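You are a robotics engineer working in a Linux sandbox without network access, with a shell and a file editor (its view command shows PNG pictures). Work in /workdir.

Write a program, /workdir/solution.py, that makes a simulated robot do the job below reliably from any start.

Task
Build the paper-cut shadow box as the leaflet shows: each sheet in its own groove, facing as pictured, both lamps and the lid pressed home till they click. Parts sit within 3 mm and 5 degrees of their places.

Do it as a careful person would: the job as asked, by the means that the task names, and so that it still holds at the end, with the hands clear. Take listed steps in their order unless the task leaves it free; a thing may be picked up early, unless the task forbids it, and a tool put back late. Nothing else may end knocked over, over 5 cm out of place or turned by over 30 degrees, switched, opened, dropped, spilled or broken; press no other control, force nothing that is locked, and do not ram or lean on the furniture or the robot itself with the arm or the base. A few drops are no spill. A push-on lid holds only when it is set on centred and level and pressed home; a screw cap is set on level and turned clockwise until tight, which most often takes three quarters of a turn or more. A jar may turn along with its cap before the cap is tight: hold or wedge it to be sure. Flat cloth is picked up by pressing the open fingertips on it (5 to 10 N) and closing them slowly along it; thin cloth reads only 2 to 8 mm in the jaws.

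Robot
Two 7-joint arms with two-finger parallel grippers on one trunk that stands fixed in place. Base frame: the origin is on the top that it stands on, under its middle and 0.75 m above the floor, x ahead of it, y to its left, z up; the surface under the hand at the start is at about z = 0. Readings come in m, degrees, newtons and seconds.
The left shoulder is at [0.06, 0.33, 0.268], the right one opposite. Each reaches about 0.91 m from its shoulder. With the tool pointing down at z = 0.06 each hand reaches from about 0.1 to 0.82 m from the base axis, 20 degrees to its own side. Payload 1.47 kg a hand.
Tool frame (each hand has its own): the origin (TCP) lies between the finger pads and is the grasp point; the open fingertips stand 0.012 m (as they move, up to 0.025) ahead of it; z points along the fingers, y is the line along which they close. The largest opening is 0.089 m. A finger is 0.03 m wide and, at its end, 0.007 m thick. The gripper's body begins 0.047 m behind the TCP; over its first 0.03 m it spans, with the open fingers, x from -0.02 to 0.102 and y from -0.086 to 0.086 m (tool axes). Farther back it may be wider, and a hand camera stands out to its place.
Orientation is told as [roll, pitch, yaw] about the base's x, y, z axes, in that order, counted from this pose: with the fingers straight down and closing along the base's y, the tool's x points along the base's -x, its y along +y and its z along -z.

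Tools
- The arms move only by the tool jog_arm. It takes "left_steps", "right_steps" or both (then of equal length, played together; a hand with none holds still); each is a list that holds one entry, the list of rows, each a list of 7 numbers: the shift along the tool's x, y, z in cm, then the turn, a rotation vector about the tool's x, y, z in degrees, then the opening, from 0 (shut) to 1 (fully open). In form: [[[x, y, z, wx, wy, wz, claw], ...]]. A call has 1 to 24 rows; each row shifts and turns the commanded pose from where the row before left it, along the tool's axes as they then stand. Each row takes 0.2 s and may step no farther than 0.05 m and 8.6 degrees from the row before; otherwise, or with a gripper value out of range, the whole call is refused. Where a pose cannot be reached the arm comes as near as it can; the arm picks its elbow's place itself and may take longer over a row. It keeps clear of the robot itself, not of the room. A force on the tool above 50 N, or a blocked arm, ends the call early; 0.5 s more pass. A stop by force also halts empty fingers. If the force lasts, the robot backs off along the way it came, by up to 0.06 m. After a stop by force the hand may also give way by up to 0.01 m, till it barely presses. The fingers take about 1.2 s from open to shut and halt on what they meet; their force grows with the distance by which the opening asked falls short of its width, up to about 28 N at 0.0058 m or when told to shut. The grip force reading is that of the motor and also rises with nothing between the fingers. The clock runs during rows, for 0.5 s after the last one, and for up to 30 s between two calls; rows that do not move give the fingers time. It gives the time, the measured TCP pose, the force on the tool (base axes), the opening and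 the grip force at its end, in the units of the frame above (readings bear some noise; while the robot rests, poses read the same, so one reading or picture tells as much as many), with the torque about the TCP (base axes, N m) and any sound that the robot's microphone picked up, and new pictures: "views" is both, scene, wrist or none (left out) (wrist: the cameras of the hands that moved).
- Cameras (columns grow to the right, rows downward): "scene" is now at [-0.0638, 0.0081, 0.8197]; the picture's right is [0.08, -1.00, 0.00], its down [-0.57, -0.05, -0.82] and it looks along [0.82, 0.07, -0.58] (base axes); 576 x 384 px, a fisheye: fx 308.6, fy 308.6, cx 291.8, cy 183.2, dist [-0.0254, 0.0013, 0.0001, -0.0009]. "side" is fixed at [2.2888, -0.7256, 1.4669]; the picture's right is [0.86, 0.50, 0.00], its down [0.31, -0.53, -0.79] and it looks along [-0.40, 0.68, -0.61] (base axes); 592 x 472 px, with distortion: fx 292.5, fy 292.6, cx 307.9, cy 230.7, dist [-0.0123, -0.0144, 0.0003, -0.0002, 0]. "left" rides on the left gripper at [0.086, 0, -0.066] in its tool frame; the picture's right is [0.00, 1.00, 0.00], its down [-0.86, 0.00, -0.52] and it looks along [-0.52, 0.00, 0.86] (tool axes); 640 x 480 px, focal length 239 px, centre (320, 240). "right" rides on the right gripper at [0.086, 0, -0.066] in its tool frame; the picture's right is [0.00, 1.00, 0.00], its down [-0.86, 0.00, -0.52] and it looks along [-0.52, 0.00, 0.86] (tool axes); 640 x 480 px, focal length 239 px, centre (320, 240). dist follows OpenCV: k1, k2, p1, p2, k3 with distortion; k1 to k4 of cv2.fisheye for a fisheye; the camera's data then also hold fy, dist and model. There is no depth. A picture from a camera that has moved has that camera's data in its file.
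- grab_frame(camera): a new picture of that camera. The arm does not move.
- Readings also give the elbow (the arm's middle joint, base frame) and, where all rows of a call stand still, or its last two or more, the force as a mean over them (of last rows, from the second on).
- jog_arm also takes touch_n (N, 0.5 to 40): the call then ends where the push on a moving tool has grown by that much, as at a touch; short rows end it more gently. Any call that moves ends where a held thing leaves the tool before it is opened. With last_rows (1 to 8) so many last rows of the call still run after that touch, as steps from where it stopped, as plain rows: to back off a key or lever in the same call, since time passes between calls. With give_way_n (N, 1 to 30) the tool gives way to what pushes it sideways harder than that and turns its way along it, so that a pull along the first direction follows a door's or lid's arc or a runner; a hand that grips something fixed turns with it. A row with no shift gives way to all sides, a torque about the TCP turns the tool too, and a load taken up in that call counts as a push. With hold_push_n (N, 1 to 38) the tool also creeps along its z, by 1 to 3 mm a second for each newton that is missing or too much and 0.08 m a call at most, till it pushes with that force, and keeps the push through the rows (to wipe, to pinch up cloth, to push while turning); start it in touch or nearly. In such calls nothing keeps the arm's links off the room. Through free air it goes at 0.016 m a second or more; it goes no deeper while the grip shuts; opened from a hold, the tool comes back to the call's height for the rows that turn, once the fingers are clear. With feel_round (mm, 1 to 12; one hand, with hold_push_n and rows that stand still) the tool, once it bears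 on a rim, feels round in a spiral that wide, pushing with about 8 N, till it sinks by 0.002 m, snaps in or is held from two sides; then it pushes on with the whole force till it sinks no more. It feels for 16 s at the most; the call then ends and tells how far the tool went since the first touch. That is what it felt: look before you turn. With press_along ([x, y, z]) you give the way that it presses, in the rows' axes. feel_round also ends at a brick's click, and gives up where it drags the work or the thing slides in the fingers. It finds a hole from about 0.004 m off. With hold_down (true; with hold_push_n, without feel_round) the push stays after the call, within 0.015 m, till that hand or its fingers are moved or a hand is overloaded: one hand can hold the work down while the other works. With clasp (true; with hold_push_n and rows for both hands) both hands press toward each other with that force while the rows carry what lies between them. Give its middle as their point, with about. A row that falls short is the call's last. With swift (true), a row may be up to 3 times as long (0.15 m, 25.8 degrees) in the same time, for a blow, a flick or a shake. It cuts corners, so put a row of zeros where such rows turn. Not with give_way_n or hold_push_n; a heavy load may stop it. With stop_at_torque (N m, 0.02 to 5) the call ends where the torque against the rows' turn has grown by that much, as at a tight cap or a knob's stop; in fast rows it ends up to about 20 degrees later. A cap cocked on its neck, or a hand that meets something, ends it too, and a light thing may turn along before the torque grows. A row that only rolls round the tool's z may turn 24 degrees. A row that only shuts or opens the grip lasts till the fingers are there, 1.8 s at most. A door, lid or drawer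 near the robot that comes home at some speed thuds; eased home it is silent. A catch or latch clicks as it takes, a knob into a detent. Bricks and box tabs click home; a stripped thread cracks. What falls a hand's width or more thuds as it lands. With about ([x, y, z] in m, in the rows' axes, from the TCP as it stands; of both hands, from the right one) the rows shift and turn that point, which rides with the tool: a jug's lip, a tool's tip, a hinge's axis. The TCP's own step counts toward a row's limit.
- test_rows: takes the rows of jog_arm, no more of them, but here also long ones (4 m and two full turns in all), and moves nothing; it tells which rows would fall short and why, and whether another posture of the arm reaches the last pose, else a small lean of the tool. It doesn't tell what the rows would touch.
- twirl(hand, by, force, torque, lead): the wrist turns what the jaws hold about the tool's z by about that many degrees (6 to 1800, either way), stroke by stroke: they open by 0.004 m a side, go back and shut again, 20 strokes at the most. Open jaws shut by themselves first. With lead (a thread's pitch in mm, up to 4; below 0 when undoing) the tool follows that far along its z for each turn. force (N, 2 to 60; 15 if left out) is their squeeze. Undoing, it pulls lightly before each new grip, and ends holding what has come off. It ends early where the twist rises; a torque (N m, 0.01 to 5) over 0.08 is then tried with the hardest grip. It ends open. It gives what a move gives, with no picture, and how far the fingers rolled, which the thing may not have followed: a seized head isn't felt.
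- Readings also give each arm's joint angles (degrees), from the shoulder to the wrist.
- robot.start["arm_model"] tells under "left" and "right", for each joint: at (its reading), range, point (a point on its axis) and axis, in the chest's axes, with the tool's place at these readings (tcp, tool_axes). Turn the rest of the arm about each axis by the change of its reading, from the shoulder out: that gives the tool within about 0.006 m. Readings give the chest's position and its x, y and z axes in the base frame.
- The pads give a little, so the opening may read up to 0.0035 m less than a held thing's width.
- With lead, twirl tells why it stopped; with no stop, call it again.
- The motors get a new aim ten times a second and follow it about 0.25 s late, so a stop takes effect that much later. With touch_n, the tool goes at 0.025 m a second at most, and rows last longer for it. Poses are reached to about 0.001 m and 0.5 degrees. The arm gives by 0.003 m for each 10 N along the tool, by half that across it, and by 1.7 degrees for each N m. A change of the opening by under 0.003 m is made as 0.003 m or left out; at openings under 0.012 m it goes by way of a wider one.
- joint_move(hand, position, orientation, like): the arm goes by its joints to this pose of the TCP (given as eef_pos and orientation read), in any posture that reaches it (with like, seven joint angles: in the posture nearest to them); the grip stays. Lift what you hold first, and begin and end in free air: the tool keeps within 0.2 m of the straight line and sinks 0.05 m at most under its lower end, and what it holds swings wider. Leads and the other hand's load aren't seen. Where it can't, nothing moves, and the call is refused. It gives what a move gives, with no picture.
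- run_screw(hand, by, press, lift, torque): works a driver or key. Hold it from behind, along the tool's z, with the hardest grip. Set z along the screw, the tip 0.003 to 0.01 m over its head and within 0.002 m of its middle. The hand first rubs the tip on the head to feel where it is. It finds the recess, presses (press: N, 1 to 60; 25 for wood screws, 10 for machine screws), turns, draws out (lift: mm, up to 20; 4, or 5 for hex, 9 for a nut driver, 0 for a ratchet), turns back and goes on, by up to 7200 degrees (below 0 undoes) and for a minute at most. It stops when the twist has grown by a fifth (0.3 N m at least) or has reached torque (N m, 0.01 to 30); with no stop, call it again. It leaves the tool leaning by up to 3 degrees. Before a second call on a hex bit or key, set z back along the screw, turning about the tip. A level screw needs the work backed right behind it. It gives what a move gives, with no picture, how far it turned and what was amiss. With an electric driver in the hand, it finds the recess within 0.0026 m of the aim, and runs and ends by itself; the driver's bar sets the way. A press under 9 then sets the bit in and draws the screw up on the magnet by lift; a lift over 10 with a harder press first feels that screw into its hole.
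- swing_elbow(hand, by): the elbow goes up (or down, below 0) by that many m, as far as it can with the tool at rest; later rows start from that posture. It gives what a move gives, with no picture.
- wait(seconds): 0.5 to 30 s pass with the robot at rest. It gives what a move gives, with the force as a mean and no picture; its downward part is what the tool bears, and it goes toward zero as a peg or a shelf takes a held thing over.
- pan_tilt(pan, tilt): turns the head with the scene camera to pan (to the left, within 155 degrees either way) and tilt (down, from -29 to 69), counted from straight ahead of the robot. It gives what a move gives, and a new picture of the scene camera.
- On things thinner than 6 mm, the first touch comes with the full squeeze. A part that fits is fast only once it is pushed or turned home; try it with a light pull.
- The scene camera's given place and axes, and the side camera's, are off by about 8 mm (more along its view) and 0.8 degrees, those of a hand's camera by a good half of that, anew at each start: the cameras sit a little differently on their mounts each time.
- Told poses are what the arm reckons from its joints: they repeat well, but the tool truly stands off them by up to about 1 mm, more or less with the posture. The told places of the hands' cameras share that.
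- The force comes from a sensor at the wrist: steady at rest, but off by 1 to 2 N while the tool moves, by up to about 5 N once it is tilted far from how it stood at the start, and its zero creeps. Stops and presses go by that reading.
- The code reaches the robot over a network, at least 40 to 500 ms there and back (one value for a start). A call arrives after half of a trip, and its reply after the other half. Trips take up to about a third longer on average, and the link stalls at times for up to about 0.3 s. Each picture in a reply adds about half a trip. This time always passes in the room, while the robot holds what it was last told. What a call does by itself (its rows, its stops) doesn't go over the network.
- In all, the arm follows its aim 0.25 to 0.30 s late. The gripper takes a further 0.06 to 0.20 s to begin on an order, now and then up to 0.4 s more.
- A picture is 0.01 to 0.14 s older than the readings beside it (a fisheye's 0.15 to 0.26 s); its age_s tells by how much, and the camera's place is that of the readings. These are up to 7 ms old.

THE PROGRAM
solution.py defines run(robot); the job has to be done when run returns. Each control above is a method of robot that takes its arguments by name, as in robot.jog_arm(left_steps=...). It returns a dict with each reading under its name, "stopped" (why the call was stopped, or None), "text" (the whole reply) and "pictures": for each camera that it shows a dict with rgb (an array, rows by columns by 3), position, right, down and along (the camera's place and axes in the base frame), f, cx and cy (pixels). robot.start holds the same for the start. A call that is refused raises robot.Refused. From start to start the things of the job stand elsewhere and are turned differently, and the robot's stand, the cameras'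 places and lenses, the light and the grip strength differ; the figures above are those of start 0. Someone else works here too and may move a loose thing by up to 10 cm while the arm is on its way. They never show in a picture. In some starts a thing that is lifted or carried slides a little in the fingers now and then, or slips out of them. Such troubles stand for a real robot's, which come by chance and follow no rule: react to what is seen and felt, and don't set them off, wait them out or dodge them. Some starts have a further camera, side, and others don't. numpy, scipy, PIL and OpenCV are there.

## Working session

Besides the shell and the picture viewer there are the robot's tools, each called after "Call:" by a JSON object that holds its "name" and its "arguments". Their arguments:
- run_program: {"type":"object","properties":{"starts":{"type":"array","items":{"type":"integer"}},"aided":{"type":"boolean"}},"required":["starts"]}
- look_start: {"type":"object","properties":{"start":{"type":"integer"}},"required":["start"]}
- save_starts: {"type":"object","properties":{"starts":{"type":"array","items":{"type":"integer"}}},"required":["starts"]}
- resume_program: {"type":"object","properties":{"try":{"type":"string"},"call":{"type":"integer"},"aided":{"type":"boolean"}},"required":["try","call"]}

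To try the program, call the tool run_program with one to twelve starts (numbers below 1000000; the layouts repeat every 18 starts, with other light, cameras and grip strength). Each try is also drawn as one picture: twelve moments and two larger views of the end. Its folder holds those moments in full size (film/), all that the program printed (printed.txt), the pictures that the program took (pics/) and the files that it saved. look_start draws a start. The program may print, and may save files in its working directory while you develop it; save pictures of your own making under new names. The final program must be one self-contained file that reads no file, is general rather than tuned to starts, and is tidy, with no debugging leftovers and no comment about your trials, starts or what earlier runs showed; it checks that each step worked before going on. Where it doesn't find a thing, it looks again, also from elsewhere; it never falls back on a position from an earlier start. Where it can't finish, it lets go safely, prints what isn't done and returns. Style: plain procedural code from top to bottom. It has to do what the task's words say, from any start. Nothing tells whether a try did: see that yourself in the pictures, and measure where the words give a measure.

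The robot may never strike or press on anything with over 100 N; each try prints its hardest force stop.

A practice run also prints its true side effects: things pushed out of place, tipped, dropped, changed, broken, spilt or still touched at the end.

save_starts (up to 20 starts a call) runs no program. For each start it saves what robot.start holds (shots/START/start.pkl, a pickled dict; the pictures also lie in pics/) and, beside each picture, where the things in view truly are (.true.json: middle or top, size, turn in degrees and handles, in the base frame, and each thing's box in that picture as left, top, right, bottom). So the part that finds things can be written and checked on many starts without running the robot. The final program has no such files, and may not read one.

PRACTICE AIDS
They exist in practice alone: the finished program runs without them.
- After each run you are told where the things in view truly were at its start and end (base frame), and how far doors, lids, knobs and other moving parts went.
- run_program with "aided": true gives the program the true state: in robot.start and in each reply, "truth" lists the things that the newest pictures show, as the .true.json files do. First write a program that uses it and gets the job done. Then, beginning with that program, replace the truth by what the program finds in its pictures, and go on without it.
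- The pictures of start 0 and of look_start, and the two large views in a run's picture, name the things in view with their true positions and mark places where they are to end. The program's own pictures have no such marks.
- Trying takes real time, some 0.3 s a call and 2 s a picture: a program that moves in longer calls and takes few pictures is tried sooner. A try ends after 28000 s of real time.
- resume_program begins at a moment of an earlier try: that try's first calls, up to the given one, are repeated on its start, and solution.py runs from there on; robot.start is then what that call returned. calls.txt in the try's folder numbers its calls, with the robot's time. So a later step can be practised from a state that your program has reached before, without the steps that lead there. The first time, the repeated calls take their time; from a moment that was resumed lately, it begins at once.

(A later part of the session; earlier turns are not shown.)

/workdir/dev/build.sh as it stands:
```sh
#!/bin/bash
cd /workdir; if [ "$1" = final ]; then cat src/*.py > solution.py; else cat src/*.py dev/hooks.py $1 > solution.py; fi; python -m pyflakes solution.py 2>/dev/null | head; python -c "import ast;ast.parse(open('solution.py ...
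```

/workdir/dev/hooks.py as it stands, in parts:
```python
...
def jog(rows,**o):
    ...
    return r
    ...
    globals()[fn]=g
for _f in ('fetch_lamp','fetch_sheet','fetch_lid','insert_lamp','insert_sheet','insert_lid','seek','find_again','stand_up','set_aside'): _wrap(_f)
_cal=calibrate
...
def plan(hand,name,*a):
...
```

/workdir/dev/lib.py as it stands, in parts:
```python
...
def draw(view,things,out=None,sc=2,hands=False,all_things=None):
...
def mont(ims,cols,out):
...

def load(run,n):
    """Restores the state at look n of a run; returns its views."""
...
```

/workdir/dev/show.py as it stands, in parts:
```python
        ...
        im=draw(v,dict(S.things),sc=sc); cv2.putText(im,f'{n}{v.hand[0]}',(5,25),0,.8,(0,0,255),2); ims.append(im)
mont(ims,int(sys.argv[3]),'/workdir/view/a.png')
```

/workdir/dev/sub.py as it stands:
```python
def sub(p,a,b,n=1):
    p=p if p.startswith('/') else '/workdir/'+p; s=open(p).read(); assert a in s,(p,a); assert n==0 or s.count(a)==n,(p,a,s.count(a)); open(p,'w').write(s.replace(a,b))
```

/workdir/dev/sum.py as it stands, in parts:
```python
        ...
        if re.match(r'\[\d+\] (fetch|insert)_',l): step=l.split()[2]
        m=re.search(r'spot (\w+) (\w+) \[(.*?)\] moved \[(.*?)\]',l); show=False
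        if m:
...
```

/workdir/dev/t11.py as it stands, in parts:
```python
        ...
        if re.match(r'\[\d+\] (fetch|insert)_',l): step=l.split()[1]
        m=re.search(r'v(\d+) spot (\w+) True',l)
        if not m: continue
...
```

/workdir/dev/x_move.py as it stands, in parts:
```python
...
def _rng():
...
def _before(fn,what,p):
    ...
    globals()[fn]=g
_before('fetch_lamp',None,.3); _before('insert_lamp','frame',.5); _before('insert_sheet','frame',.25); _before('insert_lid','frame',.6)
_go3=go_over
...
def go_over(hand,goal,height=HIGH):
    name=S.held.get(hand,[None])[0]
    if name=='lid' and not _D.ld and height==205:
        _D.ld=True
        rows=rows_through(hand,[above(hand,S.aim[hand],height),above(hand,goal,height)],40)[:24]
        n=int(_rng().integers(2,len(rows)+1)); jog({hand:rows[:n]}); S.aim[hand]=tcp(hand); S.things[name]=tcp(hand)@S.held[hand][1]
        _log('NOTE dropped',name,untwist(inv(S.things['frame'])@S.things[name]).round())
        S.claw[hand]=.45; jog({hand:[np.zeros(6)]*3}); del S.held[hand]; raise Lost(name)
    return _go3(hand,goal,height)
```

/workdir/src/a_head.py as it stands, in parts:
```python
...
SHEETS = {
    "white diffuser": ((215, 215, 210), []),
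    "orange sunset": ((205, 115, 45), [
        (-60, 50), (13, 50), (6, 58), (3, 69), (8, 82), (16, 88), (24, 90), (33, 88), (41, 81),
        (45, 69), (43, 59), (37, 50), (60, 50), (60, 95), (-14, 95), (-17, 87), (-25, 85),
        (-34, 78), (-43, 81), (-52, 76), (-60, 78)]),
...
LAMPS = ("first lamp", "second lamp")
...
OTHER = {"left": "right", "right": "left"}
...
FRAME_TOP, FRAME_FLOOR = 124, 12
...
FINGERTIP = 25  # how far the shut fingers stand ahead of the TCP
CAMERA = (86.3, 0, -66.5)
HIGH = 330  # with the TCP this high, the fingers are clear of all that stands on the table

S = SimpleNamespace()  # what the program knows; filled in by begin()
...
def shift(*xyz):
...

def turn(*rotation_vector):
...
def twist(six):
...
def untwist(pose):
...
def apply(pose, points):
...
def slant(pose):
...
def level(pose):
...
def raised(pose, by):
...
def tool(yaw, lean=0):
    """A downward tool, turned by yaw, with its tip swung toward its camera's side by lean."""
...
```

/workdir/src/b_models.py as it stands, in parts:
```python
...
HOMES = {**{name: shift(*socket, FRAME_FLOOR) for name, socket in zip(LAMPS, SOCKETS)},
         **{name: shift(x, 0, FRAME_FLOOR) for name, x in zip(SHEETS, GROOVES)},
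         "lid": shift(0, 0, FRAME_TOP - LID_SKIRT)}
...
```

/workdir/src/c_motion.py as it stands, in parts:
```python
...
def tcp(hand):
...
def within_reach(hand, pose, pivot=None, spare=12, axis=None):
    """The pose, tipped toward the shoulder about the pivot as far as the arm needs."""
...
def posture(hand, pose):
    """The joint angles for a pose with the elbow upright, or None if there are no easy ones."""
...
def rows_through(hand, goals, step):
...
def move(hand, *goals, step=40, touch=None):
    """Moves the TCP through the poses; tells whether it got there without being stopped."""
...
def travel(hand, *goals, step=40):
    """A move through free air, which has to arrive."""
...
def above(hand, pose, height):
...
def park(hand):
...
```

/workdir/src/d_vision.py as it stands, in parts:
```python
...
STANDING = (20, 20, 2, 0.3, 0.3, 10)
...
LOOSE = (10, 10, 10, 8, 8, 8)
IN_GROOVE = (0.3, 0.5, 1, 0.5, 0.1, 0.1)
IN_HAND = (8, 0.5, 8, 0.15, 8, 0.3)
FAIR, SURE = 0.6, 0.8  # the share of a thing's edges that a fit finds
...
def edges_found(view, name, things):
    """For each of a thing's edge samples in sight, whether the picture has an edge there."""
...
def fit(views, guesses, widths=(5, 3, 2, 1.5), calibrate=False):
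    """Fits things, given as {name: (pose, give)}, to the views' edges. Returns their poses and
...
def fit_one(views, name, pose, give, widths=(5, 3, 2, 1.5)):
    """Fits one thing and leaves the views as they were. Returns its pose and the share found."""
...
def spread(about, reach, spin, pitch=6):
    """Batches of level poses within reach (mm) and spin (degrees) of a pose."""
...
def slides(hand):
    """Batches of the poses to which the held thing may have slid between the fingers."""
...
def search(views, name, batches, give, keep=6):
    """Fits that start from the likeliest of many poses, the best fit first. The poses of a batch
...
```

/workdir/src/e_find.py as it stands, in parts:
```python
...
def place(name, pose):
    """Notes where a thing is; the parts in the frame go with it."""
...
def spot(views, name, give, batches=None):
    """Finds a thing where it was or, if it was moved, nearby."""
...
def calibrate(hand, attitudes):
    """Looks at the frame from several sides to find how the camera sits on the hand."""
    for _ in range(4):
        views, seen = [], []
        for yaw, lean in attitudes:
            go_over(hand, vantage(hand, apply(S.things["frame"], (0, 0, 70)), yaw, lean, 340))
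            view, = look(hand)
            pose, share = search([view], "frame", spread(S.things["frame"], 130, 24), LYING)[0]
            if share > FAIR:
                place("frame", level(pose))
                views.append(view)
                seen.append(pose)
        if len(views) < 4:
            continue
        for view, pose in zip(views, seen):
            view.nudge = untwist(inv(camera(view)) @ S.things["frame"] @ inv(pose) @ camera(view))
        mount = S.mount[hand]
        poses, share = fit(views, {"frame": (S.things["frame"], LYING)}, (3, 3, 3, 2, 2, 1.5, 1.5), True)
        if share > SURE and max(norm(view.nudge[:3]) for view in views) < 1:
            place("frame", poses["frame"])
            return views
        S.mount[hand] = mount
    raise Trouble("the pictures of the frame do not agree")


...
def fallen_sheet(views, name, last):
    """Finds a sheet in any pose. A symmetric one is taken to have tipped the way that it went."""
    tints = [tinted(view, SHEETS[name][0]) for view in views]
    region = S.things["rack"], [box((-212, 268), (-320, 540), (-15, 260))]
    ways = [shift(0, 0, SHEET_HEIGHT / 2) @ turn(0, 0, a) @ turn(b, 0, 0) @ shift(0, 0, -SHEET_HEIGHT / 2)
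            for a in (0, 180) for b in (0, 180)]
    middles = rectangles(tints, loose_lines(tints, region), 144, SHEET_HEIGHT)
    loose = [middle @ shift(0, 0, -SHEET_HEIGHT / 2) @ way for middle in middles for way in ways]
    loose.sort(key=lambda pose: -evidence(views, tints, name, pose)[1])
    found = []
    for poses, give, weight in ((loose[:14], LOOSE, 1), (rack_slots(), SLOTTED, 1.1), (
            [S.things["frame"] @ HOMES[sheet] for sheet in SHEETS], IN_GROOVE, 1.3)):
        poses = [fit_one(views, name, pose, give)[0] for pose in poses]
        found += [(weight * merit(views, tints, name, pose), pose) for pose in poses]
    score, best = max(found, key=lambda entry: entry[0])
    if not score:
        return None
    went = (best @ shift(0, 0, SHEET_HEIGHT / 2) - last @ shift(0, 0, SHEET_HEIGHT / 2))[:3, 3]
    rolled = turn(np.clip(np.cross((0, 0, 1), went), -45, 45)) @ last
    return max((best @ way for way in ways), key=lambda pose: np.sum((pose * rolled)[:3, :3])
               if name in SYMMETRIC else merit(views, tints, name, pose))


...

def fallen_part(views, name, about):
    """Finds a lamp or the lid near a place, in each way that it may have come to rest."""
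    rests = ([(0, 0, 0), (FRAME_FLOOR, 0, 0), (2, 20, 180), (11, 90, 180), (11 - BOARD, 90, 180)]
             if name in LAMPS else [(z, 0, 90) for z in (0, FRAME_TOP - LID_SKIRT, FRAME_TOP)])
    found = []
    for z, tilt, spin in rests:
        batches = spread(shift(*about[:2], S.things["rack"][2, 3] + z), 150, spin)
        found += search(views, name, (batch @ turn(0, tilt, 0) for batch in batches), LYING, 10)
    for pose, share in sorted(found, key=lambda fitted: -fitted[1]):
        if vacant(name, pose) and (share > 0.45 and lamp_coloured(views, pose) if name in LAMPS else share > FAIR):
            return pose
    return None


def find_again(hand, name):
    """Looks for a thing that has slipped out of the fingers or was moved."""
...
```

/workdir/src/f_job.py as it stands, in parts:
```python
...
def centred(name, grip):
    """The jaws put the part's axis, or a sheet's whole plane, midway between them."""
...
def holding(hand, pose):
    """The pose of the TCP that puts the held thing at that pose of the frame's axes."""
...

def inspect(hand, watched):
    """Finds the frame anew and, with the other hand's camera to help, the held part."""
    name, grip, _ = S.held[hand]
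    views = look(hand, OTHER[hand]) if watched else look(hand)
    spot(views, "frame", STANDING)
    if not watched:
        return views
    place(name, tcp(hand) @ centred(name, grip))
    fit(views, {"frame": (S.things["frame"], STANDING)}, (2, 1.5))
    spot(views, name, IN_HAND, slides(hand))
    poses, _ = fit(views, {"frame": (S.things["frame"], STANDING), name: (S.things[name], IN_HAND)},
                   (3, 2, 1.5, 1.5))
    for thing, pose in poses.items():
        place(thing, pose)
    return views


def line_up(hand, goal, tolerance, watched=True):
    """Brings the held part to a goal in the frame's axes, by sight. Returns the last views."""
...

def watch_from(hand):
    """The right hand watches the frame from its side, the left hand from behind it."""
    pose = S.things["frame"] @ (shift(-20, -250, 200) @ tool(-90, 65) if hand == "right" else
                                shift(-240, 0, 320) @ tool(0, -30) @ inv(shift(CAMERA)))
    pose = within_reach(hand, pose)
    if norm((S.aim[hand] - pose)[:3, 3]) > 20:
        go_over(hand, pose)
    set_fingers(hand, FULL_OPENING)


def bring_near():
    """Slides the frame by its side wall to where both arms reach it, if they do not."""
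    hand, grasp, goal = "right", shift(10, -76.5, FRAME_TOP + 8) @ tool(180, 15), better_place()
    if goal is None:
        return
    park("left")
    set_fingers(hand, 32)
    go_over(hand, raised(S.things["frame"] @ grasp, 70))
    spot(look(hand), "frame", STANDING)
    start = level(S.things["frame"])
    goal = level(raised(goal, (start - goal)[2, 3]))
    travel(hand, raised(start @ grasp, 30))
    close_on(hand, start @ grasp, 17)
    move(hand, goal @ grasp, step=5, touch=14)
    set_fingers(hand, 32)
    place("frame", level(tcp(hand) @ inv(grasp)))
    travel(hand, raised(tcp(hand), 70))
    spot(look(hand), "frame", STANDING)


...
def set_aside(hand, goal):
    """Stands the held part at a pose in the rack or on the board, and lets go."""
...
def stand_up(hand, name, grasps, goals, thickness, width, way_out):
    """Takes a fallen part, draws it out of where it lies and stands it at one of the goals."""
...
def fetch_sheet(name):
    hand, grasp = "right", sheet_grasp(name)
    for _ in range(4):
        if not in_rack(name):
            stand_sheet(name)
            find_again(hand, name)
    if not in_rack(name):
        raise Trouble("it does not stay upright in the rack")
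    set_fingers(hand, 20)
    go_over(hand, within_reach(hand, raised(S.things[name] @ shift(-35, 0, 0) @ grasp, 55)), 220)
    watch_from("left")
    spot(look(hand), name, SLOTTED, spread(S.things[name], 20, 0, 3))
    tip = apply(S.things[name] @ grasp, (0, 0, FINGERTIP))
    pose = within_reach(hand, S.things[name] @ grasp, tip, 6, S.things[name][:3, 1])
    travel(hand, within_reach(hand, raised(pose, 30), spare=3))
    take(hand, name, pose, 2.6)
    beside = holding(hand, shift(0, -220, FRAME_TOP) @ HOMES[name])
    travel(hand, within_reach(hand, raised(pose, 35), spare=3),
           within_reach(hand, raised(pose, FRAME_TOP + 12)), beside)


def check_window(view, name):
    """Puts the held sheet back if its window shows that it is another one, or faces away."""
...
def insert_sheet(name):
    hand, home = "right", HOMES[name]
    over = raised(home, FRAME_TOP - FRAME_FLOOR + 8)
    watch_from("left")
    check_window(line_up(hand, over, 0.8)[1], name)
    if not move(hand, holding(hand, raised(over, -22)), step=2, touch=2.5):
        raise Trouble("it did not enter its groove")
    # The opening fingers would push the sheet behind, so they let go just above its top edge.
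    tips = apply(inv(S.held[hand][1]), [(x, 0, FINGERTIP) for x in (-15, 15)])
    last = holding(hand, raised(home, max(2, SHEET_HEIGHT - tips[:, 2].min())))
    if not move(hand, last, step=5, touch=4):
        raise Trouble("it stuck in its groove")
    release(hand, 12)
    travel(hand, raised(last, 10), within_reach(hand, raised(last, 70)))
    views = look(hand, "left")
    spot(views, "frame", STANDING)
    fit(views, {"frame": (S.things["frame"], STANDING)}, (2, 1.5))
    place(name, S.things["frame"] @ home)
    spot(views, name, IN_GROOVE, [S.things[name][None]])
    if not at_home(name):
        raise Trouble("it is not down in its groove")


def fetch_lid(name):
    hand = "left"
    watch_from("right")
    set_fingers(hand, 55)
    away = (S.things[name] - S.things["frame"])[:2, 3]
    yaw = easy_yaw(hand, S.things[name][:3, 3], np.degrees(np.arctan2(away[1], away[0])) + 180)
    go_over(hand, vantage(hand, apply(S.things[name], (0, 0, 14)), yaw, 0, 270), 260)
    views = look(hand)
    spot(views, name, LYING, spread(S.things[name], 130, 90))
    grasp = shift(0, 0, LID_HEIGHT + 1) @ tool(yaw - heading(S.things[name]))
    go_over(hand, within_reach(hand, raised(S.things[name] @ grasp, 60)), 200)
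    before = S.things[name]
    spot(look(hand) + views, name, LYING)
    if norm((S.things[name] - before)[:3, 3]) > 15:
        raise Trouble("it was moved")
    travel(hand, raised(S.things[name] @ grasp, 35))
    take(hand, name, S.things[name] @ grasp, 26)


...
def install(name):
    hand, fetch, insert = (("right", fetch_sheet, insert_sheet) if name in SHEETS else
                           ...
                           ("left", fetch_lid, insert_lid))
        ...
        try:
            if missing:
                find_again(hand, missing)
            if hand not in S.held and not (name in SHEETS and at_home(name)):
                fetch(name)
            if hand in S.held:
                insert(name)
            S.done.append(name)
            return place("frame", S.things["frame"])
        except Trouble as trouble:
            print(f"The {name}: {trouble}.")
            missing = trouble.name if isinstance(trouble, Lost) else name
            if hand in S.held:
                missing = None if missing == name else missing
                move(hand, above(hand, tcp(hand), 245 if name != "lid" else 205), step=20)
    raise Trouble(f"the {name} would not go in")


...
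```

```bash
cd /workdir; sed -n '/fetch_sheet white/,/fetch_sheet orange/p' runs/032_start11/log.txt | cut -c1-200; cd dev; python - <<'EOF'
from lib import *
import re
vs=load('/workdir/runs/032_start11',28); name='white diffuser'
spot(vs,'frame',STANDING); fit(vs,{'frame':(S.things['frame'],STANDING)},(2,1.5)); place(name,S.things['frame']@HOMES[name])
a=[draw(v,{name:S.things[name]},sc=3)[300:1000,500:1400] for v in vs]
print([edges_found(v,name,S.things).mean() for v in vs],[len(edges_found(v,name,S.things)) for v in vs],fit_one(vs,name,S.things[name],IN_GROOVE)[1])
spot(vs,name,IN_GROOVE,[S.things[name][None]]); print(untwist(inv(S.things['frame']@HOMES[name])@S.things[name]))
mont(a+[draw(v,{name:S.things[name]},sc=3)[300:1000,500:1400] for v in vs],2,'/workdir/view/a.png')
# stats of the check after insertion
Z=[]
for f in sorted(glob.glob('/workdir/runs/0[23][0-9]*/log.txt')):
    if f<'/workdir/runs/024': continue
    L=open(f).read().split('\n')
    for a,b in zip(L,L[1:]):
        m=re.search(r'spot (\w+) (\w+) \[(.*?)\] moved \[(.*?)\]',a)
        if m and len(m[3].split())==3 and re.match(r'\[\d+\] fetch_',b) and m[1] not in('frame',): Z.append((m[1],float(m[3].split()[0]),float(m[4].split()[2])))
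for n in SHEETS:
    z=np.array([x[1:] for x in Z if x[0]==n.split()[0]]); print(n,len(z),np.percentile(z[:,0],[0,5,50]),np.percentile(z[:,1],[0,5,50,95,100]))
EOF
```

```text
[228] fetch_sheet white diffuser
[238]   swing left False [ 16.  21.  28.  75. -10.  86.  46.] -> [  43.   -2.   12.  110.  -29.   59. -109.] [ 0. -0.  0. -0.  0.  0.] []
[242]   v27 spot white True [80.] moved [ 0.   0.3  0.   0.  -0.   0.1] 0.0s
[250] insert_sheet white diffuser
[253]   v28 spot frame True [91. 87. 94.] moved [ 0.  -0.1 -2.7  0.   0.1  0. ] 0.0s
[253]   v28 spot white True [50. 40. 46.] moved [ 0.1 -0.2  4.4  0.2  0.1 -0.2] 0.0s
[253]   rel home [ -1.2  -0.4 123.9   0.    0.3  -0.1] frame [560.9 -49.2   9.5  -0.    0.1   3.3]
[256]   v29 spot frame True [92. 88. 95.] moved [ 0.   0.1  0.4 -0.1 -0.  -0. ] 0.0s
[256]   v29 spot white True [49. 43. 45.] moved [ 0.1  0.1  3.3  0.1  0.1 -0.2] 0.2s
[256]   rel home [ -1.   -0.2 120.    0.2   0.2  -0.1] frame [561.1 -49.1  10.   -0.1   0.1   3.3]
[258]   v30 spot frame True [91. 87. 95.] moved [-0.4  0.1 -0.1  0.   0.1  0. ] 0.0s
[258]   v30 spot white True [51. 43. 47.] moved [ 0.2 -0.3  2.9 -0.   0.1 -0.1] 0.2s
[258]   rel home [ -1.   -0.3 119.9   0.1   0.2  -0. ] frame [560.8 -49.    9.9  -0.1   0.1   3.3]
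[260]   v31 spot frame True [92. 88. 95.] moved [ 0.3  0.5 -0.   0.1 -0.   0. ] 0.0s
[260]   v31 spot white True [57. 53. 51.] moved [ 0.2 -0.5  2.6  0.   0.1 -0.1] 0.0s
[260]   rel home [  0.1   0.6 119.4  -0.1  -0.3   0. ] frame [561.2 -48.3  10.    0.1   0.1   3.3]
[272]   v32 spot frame True [89. 88. 90.] moved [-0.  -0.4 -0.2 -0.1 -0.1 -0. ] 0.0s
[272]   v32 spot white True [80. 57. 95.] moved [ 0.  -0.  -0.1  0.   0.   0. ] 0.0s
[272] fetch_sheet orange sunset
[np.float64(0.6111111111111112), np.float64(0.05263157894736842)] [18, 38] 0.24074074074074073
[ 3.13 -0.36  0.94  0.   -0.65 -0.28]
white diffuser 31 [65.  75.5 97. ] [-0.3 -0.3 -0.2 -0.   0.1]
orange sunset 27 [88. 89. 97.] [-0.3  -0.27 -0.2  -0.    0.  ]
purple mountain 24 [75.  86.3 94.5] [-0.2  -0.2  -0.1   0.08  0.1 ]
green hill 23 [88.  89.3 97. ] [-0.3  -0.29 -0.1   0.09  0.1 ]
blue boat 22 [88.  88.2 95. ] [-0.2  -0.2  -0.15  0.    0.1 ]
black fir 22 [91. 92. 95.] [-0.2 -0.2 -0.1  0.1  0.1]
gold pane 22 [69.  69.6 95. ] [-0.4 -0.3 -0.2 -0.1 -0.1]
```

View /workdir/view/a.png

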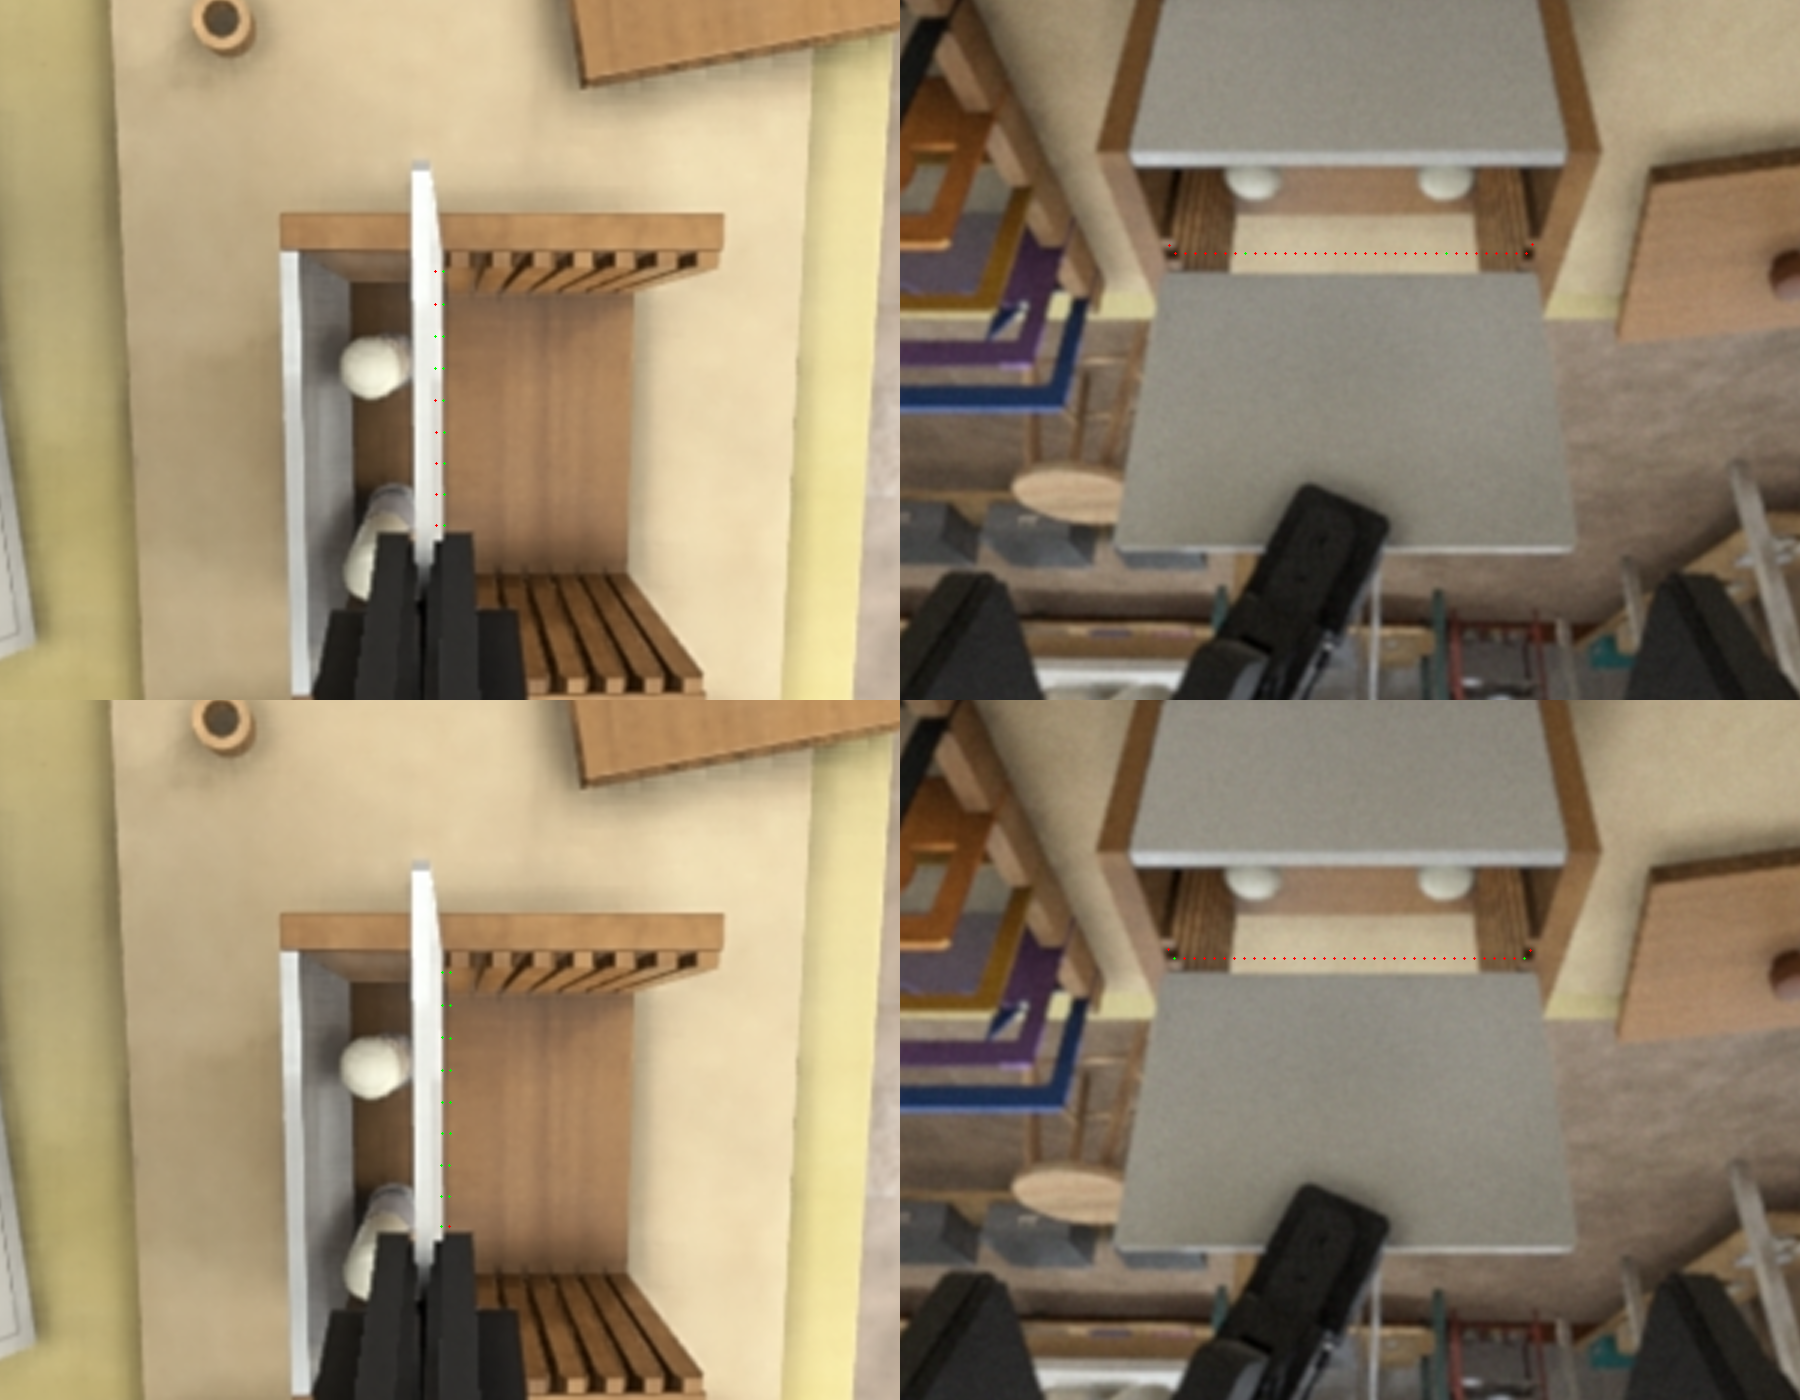

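```bash
cd /workdir; grep -h "calibrated" runs/03[012]*/log.txt | cut -c1-190; grep "rel home\|spot frame" runs/032_start11/log.txt | cut -c1-150 | head -60
```

```text
[31] calibrated left [ 2.6 -6.2  4.6 -0.4 -0.2  0.5] nudges [0.1 0.1 0.1 0.  0.1] frame [509.7  51.1  11.4   0.    0.1   3.1]
[64] calibrated right [ 4.9  6.  -2.2  0.  -0.1 -0.3] nudges [0.1 0.  0.1 0.  0.1] frame [510.1  50.8  11.3  -0.    0.    3.2]
[48] calibrated left [ 0.6  3.9 -8.1 -0.1 -0.1  0.8] nudges [0.1 0.1 0.1 0.  0.1] frame [610.1   1.   11.1  -0.    0.    3.3]
[87] calibrated right [-5.3 -0.5  6.   0.2 -0.7 -0. ] nudges [0.1 0.1 0.1 0.1 0.1] frame [610.2   2.   11.3   0.    0.    3.3]
[35] calibrated left [-0.2  1.2  4.6  0.5  0.4  0.2] nudges [0.2 0.1 0.1 0.1 0.1] frame [560.1  51.2  11.2   0.    0.    3.2]
[68] calibrated right [ 0.9 -1.7 -3.8  0.  -0.   0. ] nudges [0.2 0.  0.1 0.1 0.1] frame [560.   51.1  11.2  -0.    0.    3.3]
[30] calibrated left [-0.9 -5.3 -0.7  0.1 -0.3  0.1] nudges [0.2 0.  0.1 0.  0.1] frame [560.6  51.2  12.4   0.   -0.1   3.1]
[64] calibrated right [ 1.2  2.3  1.3 -0.1 -0.4  0.1] nudges [0.1 0.1 0.1 0.1 0.1] frame [559.1  50.6  11.1  -0.1   0.1   3.4]
[30] calibrated left [ 0.1 -0.9 -3.1 -0.4  0.3 -0.1] nudges [0.1 0.1 0.1 0.  0.1] frame [609.9   1.1  11.    0.    0.    3. ]
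[62] calibrated right [-1.5 -0.8 -8.7 -0.1  0.1  0.1] nudges [0.1 0.1 0.1 0.  0.1] frame [609.9   0.6  10.7  -0.1   0.1   3.2]
[41] calibrated left [ 0.7  0.1  0.6 -0.4 -0.  -0.1] nudges [0.1 0.1 0.1 0.1 0.1] frame [610.4 -48.8  10.9   0.   -0.    3.4]
[76] calibrated right [ 1.9  2.1  4.   0.3 -0.1 -0.2] nudges [0.1 0.2 0.1 0.1 0.1] frame [610.7 -48.6  11.1  -0.   -0.    3.3]
[34] calibrated left [-2.   0.5  1.4 -0.3 -0.5  0.1] nudges [0.2 0.  0.1 0.1 0.1] frame [559.6  50.9  10.5   0.    0.1   3.3]
[69] calibrated right [  1.6  -5.4 -15.4  -0.2  -0.2  -0.2] nudges [0.1 0.1 0.1 0.1 0.1] frame [560.5  52.5  10.3  -0.   -0.1   3.3]
[33] calibrated left [-4.4  0.9 -9.   0.2 -0.2  0.2] nudges [0.2 0.1 0.1 0.1 0.1] frame [560.2  51.1  11.5  -0.    0.    3.3]
[67] calibrated right [-0.9 -1.9  3.3  0.2 -0.5 -0.4] nudges [0.1 0.1 0.1 0.1 0.1] frame [559.7  50.6  10.7  -0.1   0.1   3.4]
[47] calibrated left [-4.2  3.7 -0.4  0.1 -0.4  0. ] nudges [0.1 0.1 0.1 0.1 0.1] frame [609.6  51.   11.1   0.    0.    3.3]
[88] calibrated right [-1.9  0.7 -0.5  0.1  0.2  0.2] nudges [0.1 0.1 0.1 0.1 0.1] frame [609.4  51.3  11.6  -0.    0.1   3.3]
[34] calibrated left [ 0.9 -1.3  0.2  0.1 -0.3 -0.2] nudges [0.1 0.1 0.  0.1 0. ] frame [510.1   0.8  11.6   0.    0.    3.2]
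[73] calibrated right [ 1.1  2.3 -1.5 -0.1  0.2 -0.2] nudges [0.2 0.1 0.1 0.1 0.1] frame [509.7   1.   11.3  -0.1   0.1   3.3]
[33] calibrated left [-0.6 -2.1 -6.9  0.2  0.2  0.2] nudges [0.2 0.  0.2 0.1 0.1] frame [610.    2.3  11.5   0.1   0.1   3.2]
[66] calibrated right [ 3.9 -6.2  7.8  0.  -0.2 -0.3] nudges [0.1 0.2 0.1 0.1 0.1] frame [610.6   0.1  10.9  -0.1   0.    3.2]
[35] calibrated left [ 0.   1.7 -0.6 -0.3  0.3 -0.1] nudges [0.2 0.1 0.1 0.  0.1] frame [660.1   1.   10.1   0.1   0.1   3.3]
[73] calibrated right [-0.5  1.8 -6.6  0.4 -0.3  0.2] nudges [0.1 0.1 0.1 0.  0.1] frame [660.4   2.2  10.4   0.1   0.1   3.2]
[32] calibrated left [ 0.4  2.7 -2.9  0.2 -0.3  0.2] nudges [0.1 0.  0.  0.1 0.1] frame [559.7   1.   11.5   0.    0.    3.3]
[64] calibrated right [-1.1  1.8 -5.4  0.3 -0.1  0.3] nudges [0.1 0.  0.  0.  0. ] frame [560.    1.2  11.2  -0.1   0.    3.3]
[32] calibrated left [-2.6 -3.   5.6  0.3 -0.6  0.3] nudges [0.2 0.1 0.  0.1 0. ] frame [510.   50.7  11.7  -0.    0.    3.2]
[66] calibrated right [ 2.5  0.8 -9.2 -0.3 -0.3 -0.1] nudges [0.2 0.1 0.1 0.1 0.1] frame [509.3  51.9  10.8   0.    0.1   3.3]
[33] calibrated left [ 1.   2.7 14.   0.2  0.   0.2] nudges [0.2 0.1 0.1 0.1 0.1] frame [610.2  49.3  11.7  -0.2  -0.    3.3]
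[68] calibrated right [-2.8 -0.5 -6.  -0.3  0.   0.2] nudges [0.1 0.  0.1 0.1 0.1] frame [609.4  52.1  11.5   0.1   0.1   3.2]
[31] calibrated left [ 2.5 -6.4  5.2 -0.5 -0.2  0.5] nudges [0.2 0.1 0.1 0.1 0. ] frame [510.   51.1  10.9   0.    0.1   3.1]
[64] calibrated right [ 5.   5.8 -2.   0.  -0.1 -0.4] nudges [0.2 0.  0.1 0.1 0.1] frame [510.2  51.   11.1  -0.    0.    3.4]
[33] calibrated left [ 5.4  1.5  4.9  0.4 -0.4  0.1] nudges [0.1 0.1 0.1 0.1 0.1] frame [560.2 -48.9  12.1  -0.   -0.    3.2]
[70] calibrated right [ 5.9 -3.6 -3.6  0.1  0.4  0.3] nudges [0.1 0.2 0.1 0.1 0.1] frame [560.9 -48.6   9.5  -0.1   0.    3.3]
[29] calibrated left [ 0.8  2.3 -1.4  0.   0.2  0.2] nudges [0.1 0.1 0.1 0.1 0.1] frame [509.9 -49.2  12.4  -0.    0.    3.2]
[61] calibrated right [ 1.1 -1.  -1.1 -0.4  0.   0.2] nudges [0.1 0.1 0.1 0.  0. ] frame [509.3 -49.2  11.   -0.    0.2   3.2]
[34] calibrated left [ 0.8 -0.9 -0.7  0.1 -0.3 -0.2] nudges [0.2 0.1 0.1 0.1 0.1] frame [510.    0.9  12.5   0.   -0.    3.2]
[73] calibrated right [ 0.7  2.1 -1.5 -0.2  0.4 -0.3] nudges [0.2 0.1 0.1 0.1 0.1] frame [510.    1.   11.3  -0.1   0.    3.4]
[33] calibrated left [-0.6 -2.  -7.   0.2  0.2  0.2] nudges [0.2 0.1 0.1 0.1 0.1] frame [609.8   2.3  11.8   0.1   0.1   3.2]
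[65] calibrated right [ 4.1 -6.2  7.4  0.  -0.2 -0.5] nudges [0.1 0.2 0.1 0.1 0.1] frame [610.6   0.1  11.3  -0.    0.    3.3]
[35] calibrated left [0.2 1.1 4.8 0.5 0.4 0.1] nudges [0.2 0.1 0.1 0.1 0.1] frame [560.   51.1  11.    0.    0.    3.2]
[68] calibrated right [ 1.  -1.9 -3.6  0.  -0.  -0.1] nudges [0.1 0.1 0.1 0.1 0.1] frame [560.2  51.2  11.   -0.    0.    3.3]
[41] calibrated left [ 0.8  0.5 -0.5 -0.4 -0.  -0.2] nudges [0.1 0.1 0.1 0.  0.1] frame [610.  -48.7  11.9   0.    0.    3.4]
[76] calibrated right [ 1.9  2.3  3.3  0.3 -0.1 -0.1] nudges [0.1 0.1 0.1 0.1 0.1] frame [610.7 -48.3  11.8   0.   -0.    3.2]
[109]   v16 spot frame True [82. 88. 77.] moved [-0.4 -0.5  2.6  0.1 -0.  -0.1] 0.0s
[109]   rel home [  1.1   0.4 121.6  -0.    0.    0.2] frame [560.5 -49.1  12.1  -0.   -0.    3.3]
[116]   v17 spot frame True [82.] moved [ 0.1  0.   0.1 -0.1  0.   0. ] 0.0s
[116]   rel home [-0.9  0.5 20.4  0.   0.   0.2] frame [560.7 -49.1  12.2  -0.1   0.    3.3]
[118]   v18 spot frame True [82.] moved [ 0.1 -0.1  0.1 -0.  -0.   0. ] 0.0s
[118]   rel home [ 0.2  0.4 20.2  0.1  0.   0.1] frame [560.7 -49.1  12.4  -0.1  -0.    3.3]
[203]   v25 spot frame True [86. 90. 82.] moved [ 0.   0.  -0.1  0.1  0.   0.1] 0.0s
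[203]   rel home [  0.5   0.2 124.5  -0.3   0.6   0. ] frame [560.8 -49.1  12.2   0.   -0.    3.3]
[210]   v26 spot frame True [82.] moved [-0.  -0.   0.  -0.1  0.   0. ] 0.0s
[210]   rel home [-0.5  0.1 19.3  0.3  0.  -0.1] frame [560.7 -49.1  12.3  -0.1   0.    3.3]
[253]   v28 spot frame True [91. 87. 94.] moved [ 0.  -0.1 -2.7  0.   0.1  0. ] 0.0s
[253]   rel home [ -1.2  -0.4 123.9   0.    0.3  -0.1] frame [560.9 -49.2   9.5  -0.    0.1   3.3]
[256]   v29 spot frame True [92. 88. 95.] moved [ 0.   0.1  0.4 -0.1 -0.  -0. ] 0.0s
[256]   rel home [ -1.   -0.2 120.    0.2   0.2  -0.1] frame [561.1 -49.1  10.   -0.1   0.1   3.3]
[258]   v30 spot frame True [91. 87. 95.] moved [-0.4  0.1 -0.1  0.   0.1  0. ] 0.0s
[258]   rel home [ -1.   -0.3 119.9   0.1   0.2  -0. ] frame [560.8 -49.    9.9  -0.1   0.1   3.3]
[260]   v31 spot frame True [92. 88. 95.] moved [ 0.3  0.5 -0.   0.1 -0.   0. ] 0.0s
[260]   rel home [  0.1   0.6 119.4  -0.1  -0.3   0. ] frame [561.2 -48.3  10.    0.1   0.1   3.3]
[272]   v32 spot frame True [89. 88. 90.] moved [-0.  -0.4 -0.2 -0.1 -0.1 -0. ] 0.0s
[288]   v34 spot frame True [92. 91. 92.] moved [-0.1 -0.1  0.1 -0.1  0.  -0. ] 0.0s
[288]   rel home [  0.3   0.2 119.6   0.3  -0.2  -0.1] frame [561.  -48.8   9.9  -0.1   0.1   3.3]
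[300]   v35 spot frame True [89. 89. 89.] moved [-0.5 -0.2 -0.2 -0.  -0.   0. ] 0.0s
[317]   v37 spot frame True [90. 89. 91.] moved [ 0.4  0.1  0.   0.   0.  -0. ] 0.0s
[317]   rel home [ -0.1   0.8 119.   -0.   -0.2  -0.2] frame [560.8 -48.9   9.7  -0.1   0.1   3.3]
[319]   v38 spot frame True [91. 91. 91.] moved [ 0.  -0.2 -0.  -0.1 -0.  -0. ] 0.0s
[319]   rel home [  1.   -0.3 118.9   0.   -0.3  -0.2] frame [560.8 -49.2   9.7  -0.1   0.1   3.3]
[321]   v39 spot frame True [90. 89. 90.] moved [ 0.2  0.2  0.2  0.  -0.1 -0. ] 0.0s
[321]   rel home [  0.8  -0.2 119.8  -0.   -0.2  -0.2] frame [561.  -48.9   9.9  -0.1   0.    3.3]
[324]   v40 spot frame True [90. 90. 90.] moved [ 0.  -0.  -0.1 -0.  -0.   0. ] 0.0s
[324]   rel home [  0.8  -0.3 119.7  -0.   -0.1  -0.2] frame [561.  -49.    9.8  -0.1   0.    3.3]
[336]   v41 spot frame True [89. 89. 89.] moved [-0.4 -0.2 -0.3 -0.   0.1  0.1] 0.0s
[352]   v43 spot frame True [89. 88. 89.] moved [ 0.1  0.2  0.3 -0.  -0.  -0.1] 0.0s
[352]   rel home [  0.    0.  119.8   0.1  -0.   -0.4] frame [560.7 -48.9   9.8  -0.1   0.1   3.3]
[364]   v44 spot frame True [91. 91. 91.] moved [-0.2 -0.1 -0.2 -0.   0.   0.1] 0.0s
[385]   v46 spot frame True [87. 85. 89.] moved [-64.4 -49.4  -1.2   0.    0.5   8.1] 0.5s
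[385]   rel home [ 70.1  35.4 119.8  -0.1  -0.2  -8.3] frame [560.9 -48.8   9.8   0.    0.2   3.4]
[389]   v47 spot frame True [90. 88. 91.] moved [-0.2 -0.2 -0.1 -0.1 -0.1 -0. ] 0.0s
[389]   rel home [ -0.1   0.7 119.6   0.2  -0.   -0.1] frame [560.7 -49.2   9.6  -0.1   0.1   3.4]
[401]   v48 spot frame True [90. 91. 89.] moved [-0.1 -0.2 -0.2 -0.  -0.   0.1] 0.0s
[418]   v50 spot frame True [89. 89. 89.] moved [ 0.1  0.5  0.2  0.1  0.1 -0.1] 0.0s
[418]   rel home [ -1.    0.5 121.1   0.   -0.1   0.2] frame [560.6 -48.9   9.7  -0.    0.2   3.4]
[420]   v51 spot frame True [88. 89. 88.] moved [ 0.5  0.   0.  -0.  -0.1  0. ] 0.0s
[420]   rel home [ -0.1   0.4 119.8   0.    0.    0.3] frame [561.1 -48.9   9.7  -0.1   0.    3.4]
[432]   v52 spot frame True [90. 91. 89.] moved [-0.6  0.  -0.1 -0.   0.1 -0. ] 0.0s
[449]   v54 spot frame True [87. 86. 89.] moved [ 0.5 -0.1  0.1  0.  -0.1 -0.1] 0.0s
[449]   rel home [ -0.4  -0.1 120.5   0.3   0.2  -0.1] frame [561.1 -48.9   9.8  -0.   -0.    3.3]
[461]   v55 spot frame True [91. 94. 88.] moved [-0.1  0.1 -0.3 -0.   0.   0. ] 0.0s
```

```bash
cd /workdir/dev; cat > t20.py <<'EOF'
from lib import *
import lib
R={}
for run in sorted(glob.glob('/workdir/runs/02[4-9]*')+glob.glob('/workdir/runs/03[1-9]*')):
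    for f in sorted(glob.glob(run+'/v*.pkl')):
        n=int(f[-7:-4]); d=pickle.load(open(f,'rb')); h=d['hands'][0]
        if len(d['hands'])<2 or h not in d['S']['held']: continue
        views=load(run,n); name,grip,_=S.held[h]
        try: spot(views,'frame',STANDING)
        except Lost: print('frame lost',run,n); continue
        fs=fit_one(views,'frame',S.things['frame'],STANDING)[1]
        place(name,tcp(h)@centred(name,grip)); fit(views,{'frame':(S.things['frame'],STANDING)},(2,1.5))
        p,sh=fit_one(views,name,S.things[name],IN_HAND)
        if sh<SURE: sh=max(sh,search(views,name,slides(h),IN_HAND)[0][1])
        R.setdefault(name,[]).append((round(sh,2),run[14:],n)); R.setdefault('frame/'+h+name[:3]*(h=='left'),[]).append((round(fs,2),run[14:],n))
for k,v in R.items(): v.sort(); print(k,len(v),'median',v[len(v)//2][0],*[f'{a:.2f}:{b}:{c}' for a,b,c in v[:(10 if 'white' in k else 4)]])
EOF
python t20.py
```

```text
frame lost /workdir/runs/032_start3 69
first lamp 41 median 0.81 0.75:025_start2:17 0.76:032_start7:22 0.77:031_start16:16 0.77:032_start11:16
frame/leftfir 41 median 0.87 0.83:025_start4:16 0.83:032_start1:16 0.84:024_start19:16 0.84:032_start11:16
second lamp 36 median 0.82 0.74:025_start2:22 0.75:024_start19:19 0.76:024_start28:19 0.77:024_start18:22
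frame/leftsec 36 median 0.87 0.83:025_start2:22 0.85:024_start18:22 0.85:024_start19:19 0.85:025_start4:19
white diffuser 83 median 0.85 0.28:032_start16:22 0.34:032_start16:26 0.35:032_start16:25 0.44:032_start16:24 0.46:032_start16:23 0.49:032_start16:27 0.76:032_start11:30 0.77:032_start11:29 0.77:032_start7:30 0.79:025_start11:23
frame/right 386 median 0.9 0.74:032_start1:24 0.74:032_start3:44 0.78:029_start23:50 0.79:029_start23:55
orange sunset 70 median 0.88 0.81:032_start7:35 0.82:032_start7:34 0.82:032_start7:36 0.83:024_start28:31
purple mountain 50 median 0.9 0.85:032_start1:34 0.86:031_start9:41 0.86:032_start1:33 0.87:032_start11:38
green hill 41 median 0.9 0.81:032_start14:46 0.82:032_start3:47 0.85:025_start8:35 0.85:032_start3:46
blue boat 49 median 0.88 0.83:032_start11:46 0.84:025_start8:38 0.84:031_start8:59 0.84:032_start11:47
black fir 44 median 0.88 0.82:024_start19:46 0.82:032_start11:50 0.83:025_start11:52 0.84:024_start19:44
gold pane 49 median 0.88 0.83:025_start8:45 0.83:032_start7:61 0.84:029_start5:63 0.84:031_start13:59
lid 40 median 0.94 0.85:024_start18:58 0.86:024_start18:60 0.86:025_start8:61 0.88:024_start18:57
frame/leftlid 40 median 0.98 0.81:024_start18:57 0.85:032_start7:73 0.86:024_start18:59 0.86:024_start18:60
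```

```bash
cd /workdir; python - <<'EOF'
import sys; sys.path.insert(0,'dev')
from sub import sub
J='src/f_job.py'; E='src/e_find.py'
sub(J,'''    for _ in range(4):
        travel(hand, holding(hand, goal))
        views = inspect(hand, watched)
''','''    for _ in range(4):
        frame = S.things["frame"]
        travel(hand, holding(hand, goal))
        if watched:
            watch_from(OTHER[hand])
        views = inspect(hand, watched)
        if watched and norm((S.things["frame"] - frame)[:3, 3]) > 20:
            park(OTHER[hand])
''')
# watch_from goes before its first user
s=open('/workdir/'+J).read(); a=s.index('def watch_from'); b=s.index('def bring_near'); w=s[a:b]; s=s[:a]+s[b:]
s=s.replace('def inspect(',w+'def inspect('); open('/workdir/'+J,'w').write(s)
sub(J,'''    beside = holding(hand, shift(0, -220, FRAME_TOP) @ HOMES[name])''','''    beside = holding(hand, shift(0, -220, ALOFT) @ HOMES[name])''')
sub(J,'''    check_window(line_up(hand, over, 0.8)[1], name)
''','''    line_up(hand, raised(home, ALOFT), 5)
    check_window(line_up(hand, over, 0.8)[1], name)
''')
sub('src/a_head.py','''HIGH = 330 ''','''ALOFT = 145  # this far over its groove, even a sheet that has slid in the fingers clears the frame
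HIGH = 330 ''')
sub(J,'''        try:
            if missing:
                find_again(hand, missing)
''','''        try:
            if hand in S.held:
                move(hand, above(hand, tcp(hand), 245), step=20)
            if hand in S.held and missing == name:
                set_aside(hand, S.stores[name])
            if missing:
                find_again(hand, missing)
''')
sub(J,'''            missing = trouble.name if isinstance(trouble, Lost) else name
            if hand in S.held:
                missing = None if missing == name else missing
                move(hand, above(hand, tcp(hand), 245 if name != "lid" else 205), step=20)
''','''            missing = trouble.name if isinstance(trouble, Lost) else None if hand in S.held else name
''')
sub(J,'''def fetch_lid(name):
    hand = "left"
''','''def lay_lid(name):
    """Takes a leaning lid by its knob and lays it where it lay before."""
    grasps = [shift(0, 0, 29) @ tool(yaw, lean) @ shift(0, 0, past - FINGERTIP)
              for lean, past in ((0, 11), (15, 8), (30, 4), (-15, 8), (-30, 4)) for yaw in range(0, 360, 15)]
    goals = [level(S.stores.get(name, S.things[name])) @ turn(0, 0, yaw) for yaw in (0, 180)]
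    stand_up("left", name, grasps, goals, 26, 45, 25 * S.things[name][:3, 2] + (0, 0, 35))


def fetch_lid(name):
    hand = "left"
    if slant(S.things[name]) > 15:
        lay_lid(name)
''')
sub(E,'''def fallen_part(views''','''def leaning_lids():
    """Batches of the poses in which the lid may lean on the frame's left wall."""
    slopes = [S.things["frame"] @ shift(0, 85, FRAME_TOP) @ turn(-tilt, 0, 0)
              @ shift(0, FRAME_TOP / np.sin(np.radians(tilt)) - 90, 0) for tilt in range(36, 81, 5)]
    return (slope @ batch for slope in slopes for batch in spread(np.eye(4), 50, 90))


def fallen_part(views''')
sub(E,'''    found = []
    for z, tilt, spin in rests:''','''    found = [] if name in LAMPS else search(views, name, leaning_lids(), LOOSE, 10)
    for z, tilt, spin in rests:''')
EOF
cat > dev/t21.py <<'EOF'
from lib import *
import re
for s,true in ((1,(502,182,95)),(11,(595,73,100)),(14,(510,108,89)),(15,(501,124,98)),(0,None),(3,None),(7,None)):
    run=f'/workdir/runs/032_start{s}'; L=open(run+'/log.txt').read(); n0=int(re.findall(r'v(\d+) spot',L[:L.index('NOTE dropped lid')])[-1])
    views=[load(run,n)[0] for n in range(n0+1,n0+5)]; last=S.things.pop('lid'); about=(last+S.stores['lid'])[:3,3]/2
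    t=time.process_time(); p=fallen_part(views,'lid',about); t=time.process_time()-t
    if p is None: print(s,'none',t); continue
    S.things['lid']=p; print(s,apply(p,(0,0,19.5)),true,round(slant(p)),fit_one(views,'lid',p,LOOSE)[1],round(t,1))
    if true:
        import lib
        def su(hand,name,grasps,goals,th,w,wo):
            t=time.process_time(); g,goal=plan(hand,name,grasps,goals,w); print('   plan',round(180-slant(p@g)),round(180-slant(goal@g)),posture(hand,p@g),posture(hand,goal@g),round(time.process_time()-t,1))
        lib.stand_up=su
        try: lay_lid('lid')
        except Trouble as e: print('  ',e)
EOF
cd dev; python t21.py
```

```text
1 [502.14 182.54  94.78] (502, 182, 95) 52 0.8637820512820513 6.4
   plan 24 30 [  7.23  10.16   0.   124.68  29.8   52.8   92.15] [ 17.32  30.91   0.   104.85 -28.13  64.15 138.87] 1.6
11 [594.95  73.72 100.66] (595, 73, 100) 61 0.8756218905472637 6.1
   plan 37 30 [ 18.75  18.6    0.   119.17  61.7   30.74  33.32] [ 20.8   38.49   0.    93.81 -36.84  56.28 117.53] 1.6
14 [509.87 108.58  89.09] (510, 108, 89) 44 0.8780096308186196 6.0
   plan 30 15 [ 16.47  10.21   0.   129.62  47.77  38.72  52.43] [ 19.19  33.51   0.    98.42 -11.84  59.67 143.88] 1.7
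15 none 5.605417631000002
0 [614.86 303.28  31.26] None 0 0.9633757961783439 6.5
3 [596.71 287.87  31.13] None 0 0.9761146496815286 6.4
7 [616.63 136.68  32.02] None 0 0.9157706093189965 5.6
```

```bash
cd /workdir; python - <<'EOF'
import sys; sys.path.insert(0,'dev')
from sub import sub
X='dev/x_move.py'
sub(X,"_before('fetch_lamp',None,.3); ","")
sub(X,"; _before('insert_lid','frame',.6)","")
sub(X,"""        rows=rows_through(hand,[above(hand,S.aim[hand],height),above(hand,goal,height)],40)[:24]
        n=int(_rng().integers(2,len(rows)+1)); jog({hand:rows[:n]}); S.aim[hand]=tcp(hand); S.things[name]=tcp(hand)@S.held[hand][1]
""","""        a,b=above(hand,S.aim[hand],height),above(hand,goal,height); w=untwist(inv(a)@b); d=_rng().uniform(60,150)/norm(w[:3])
        travel(hand,a,within_reach(hand,a@twist(w*(1-d))))
""")
sub('dev/hooks.py',"'stand_up','set_aside')","'stand_up','set_aside','check_window')")
EOF
dev/build.sh dev/x_move.py
```

```text
1645 solution.py
```

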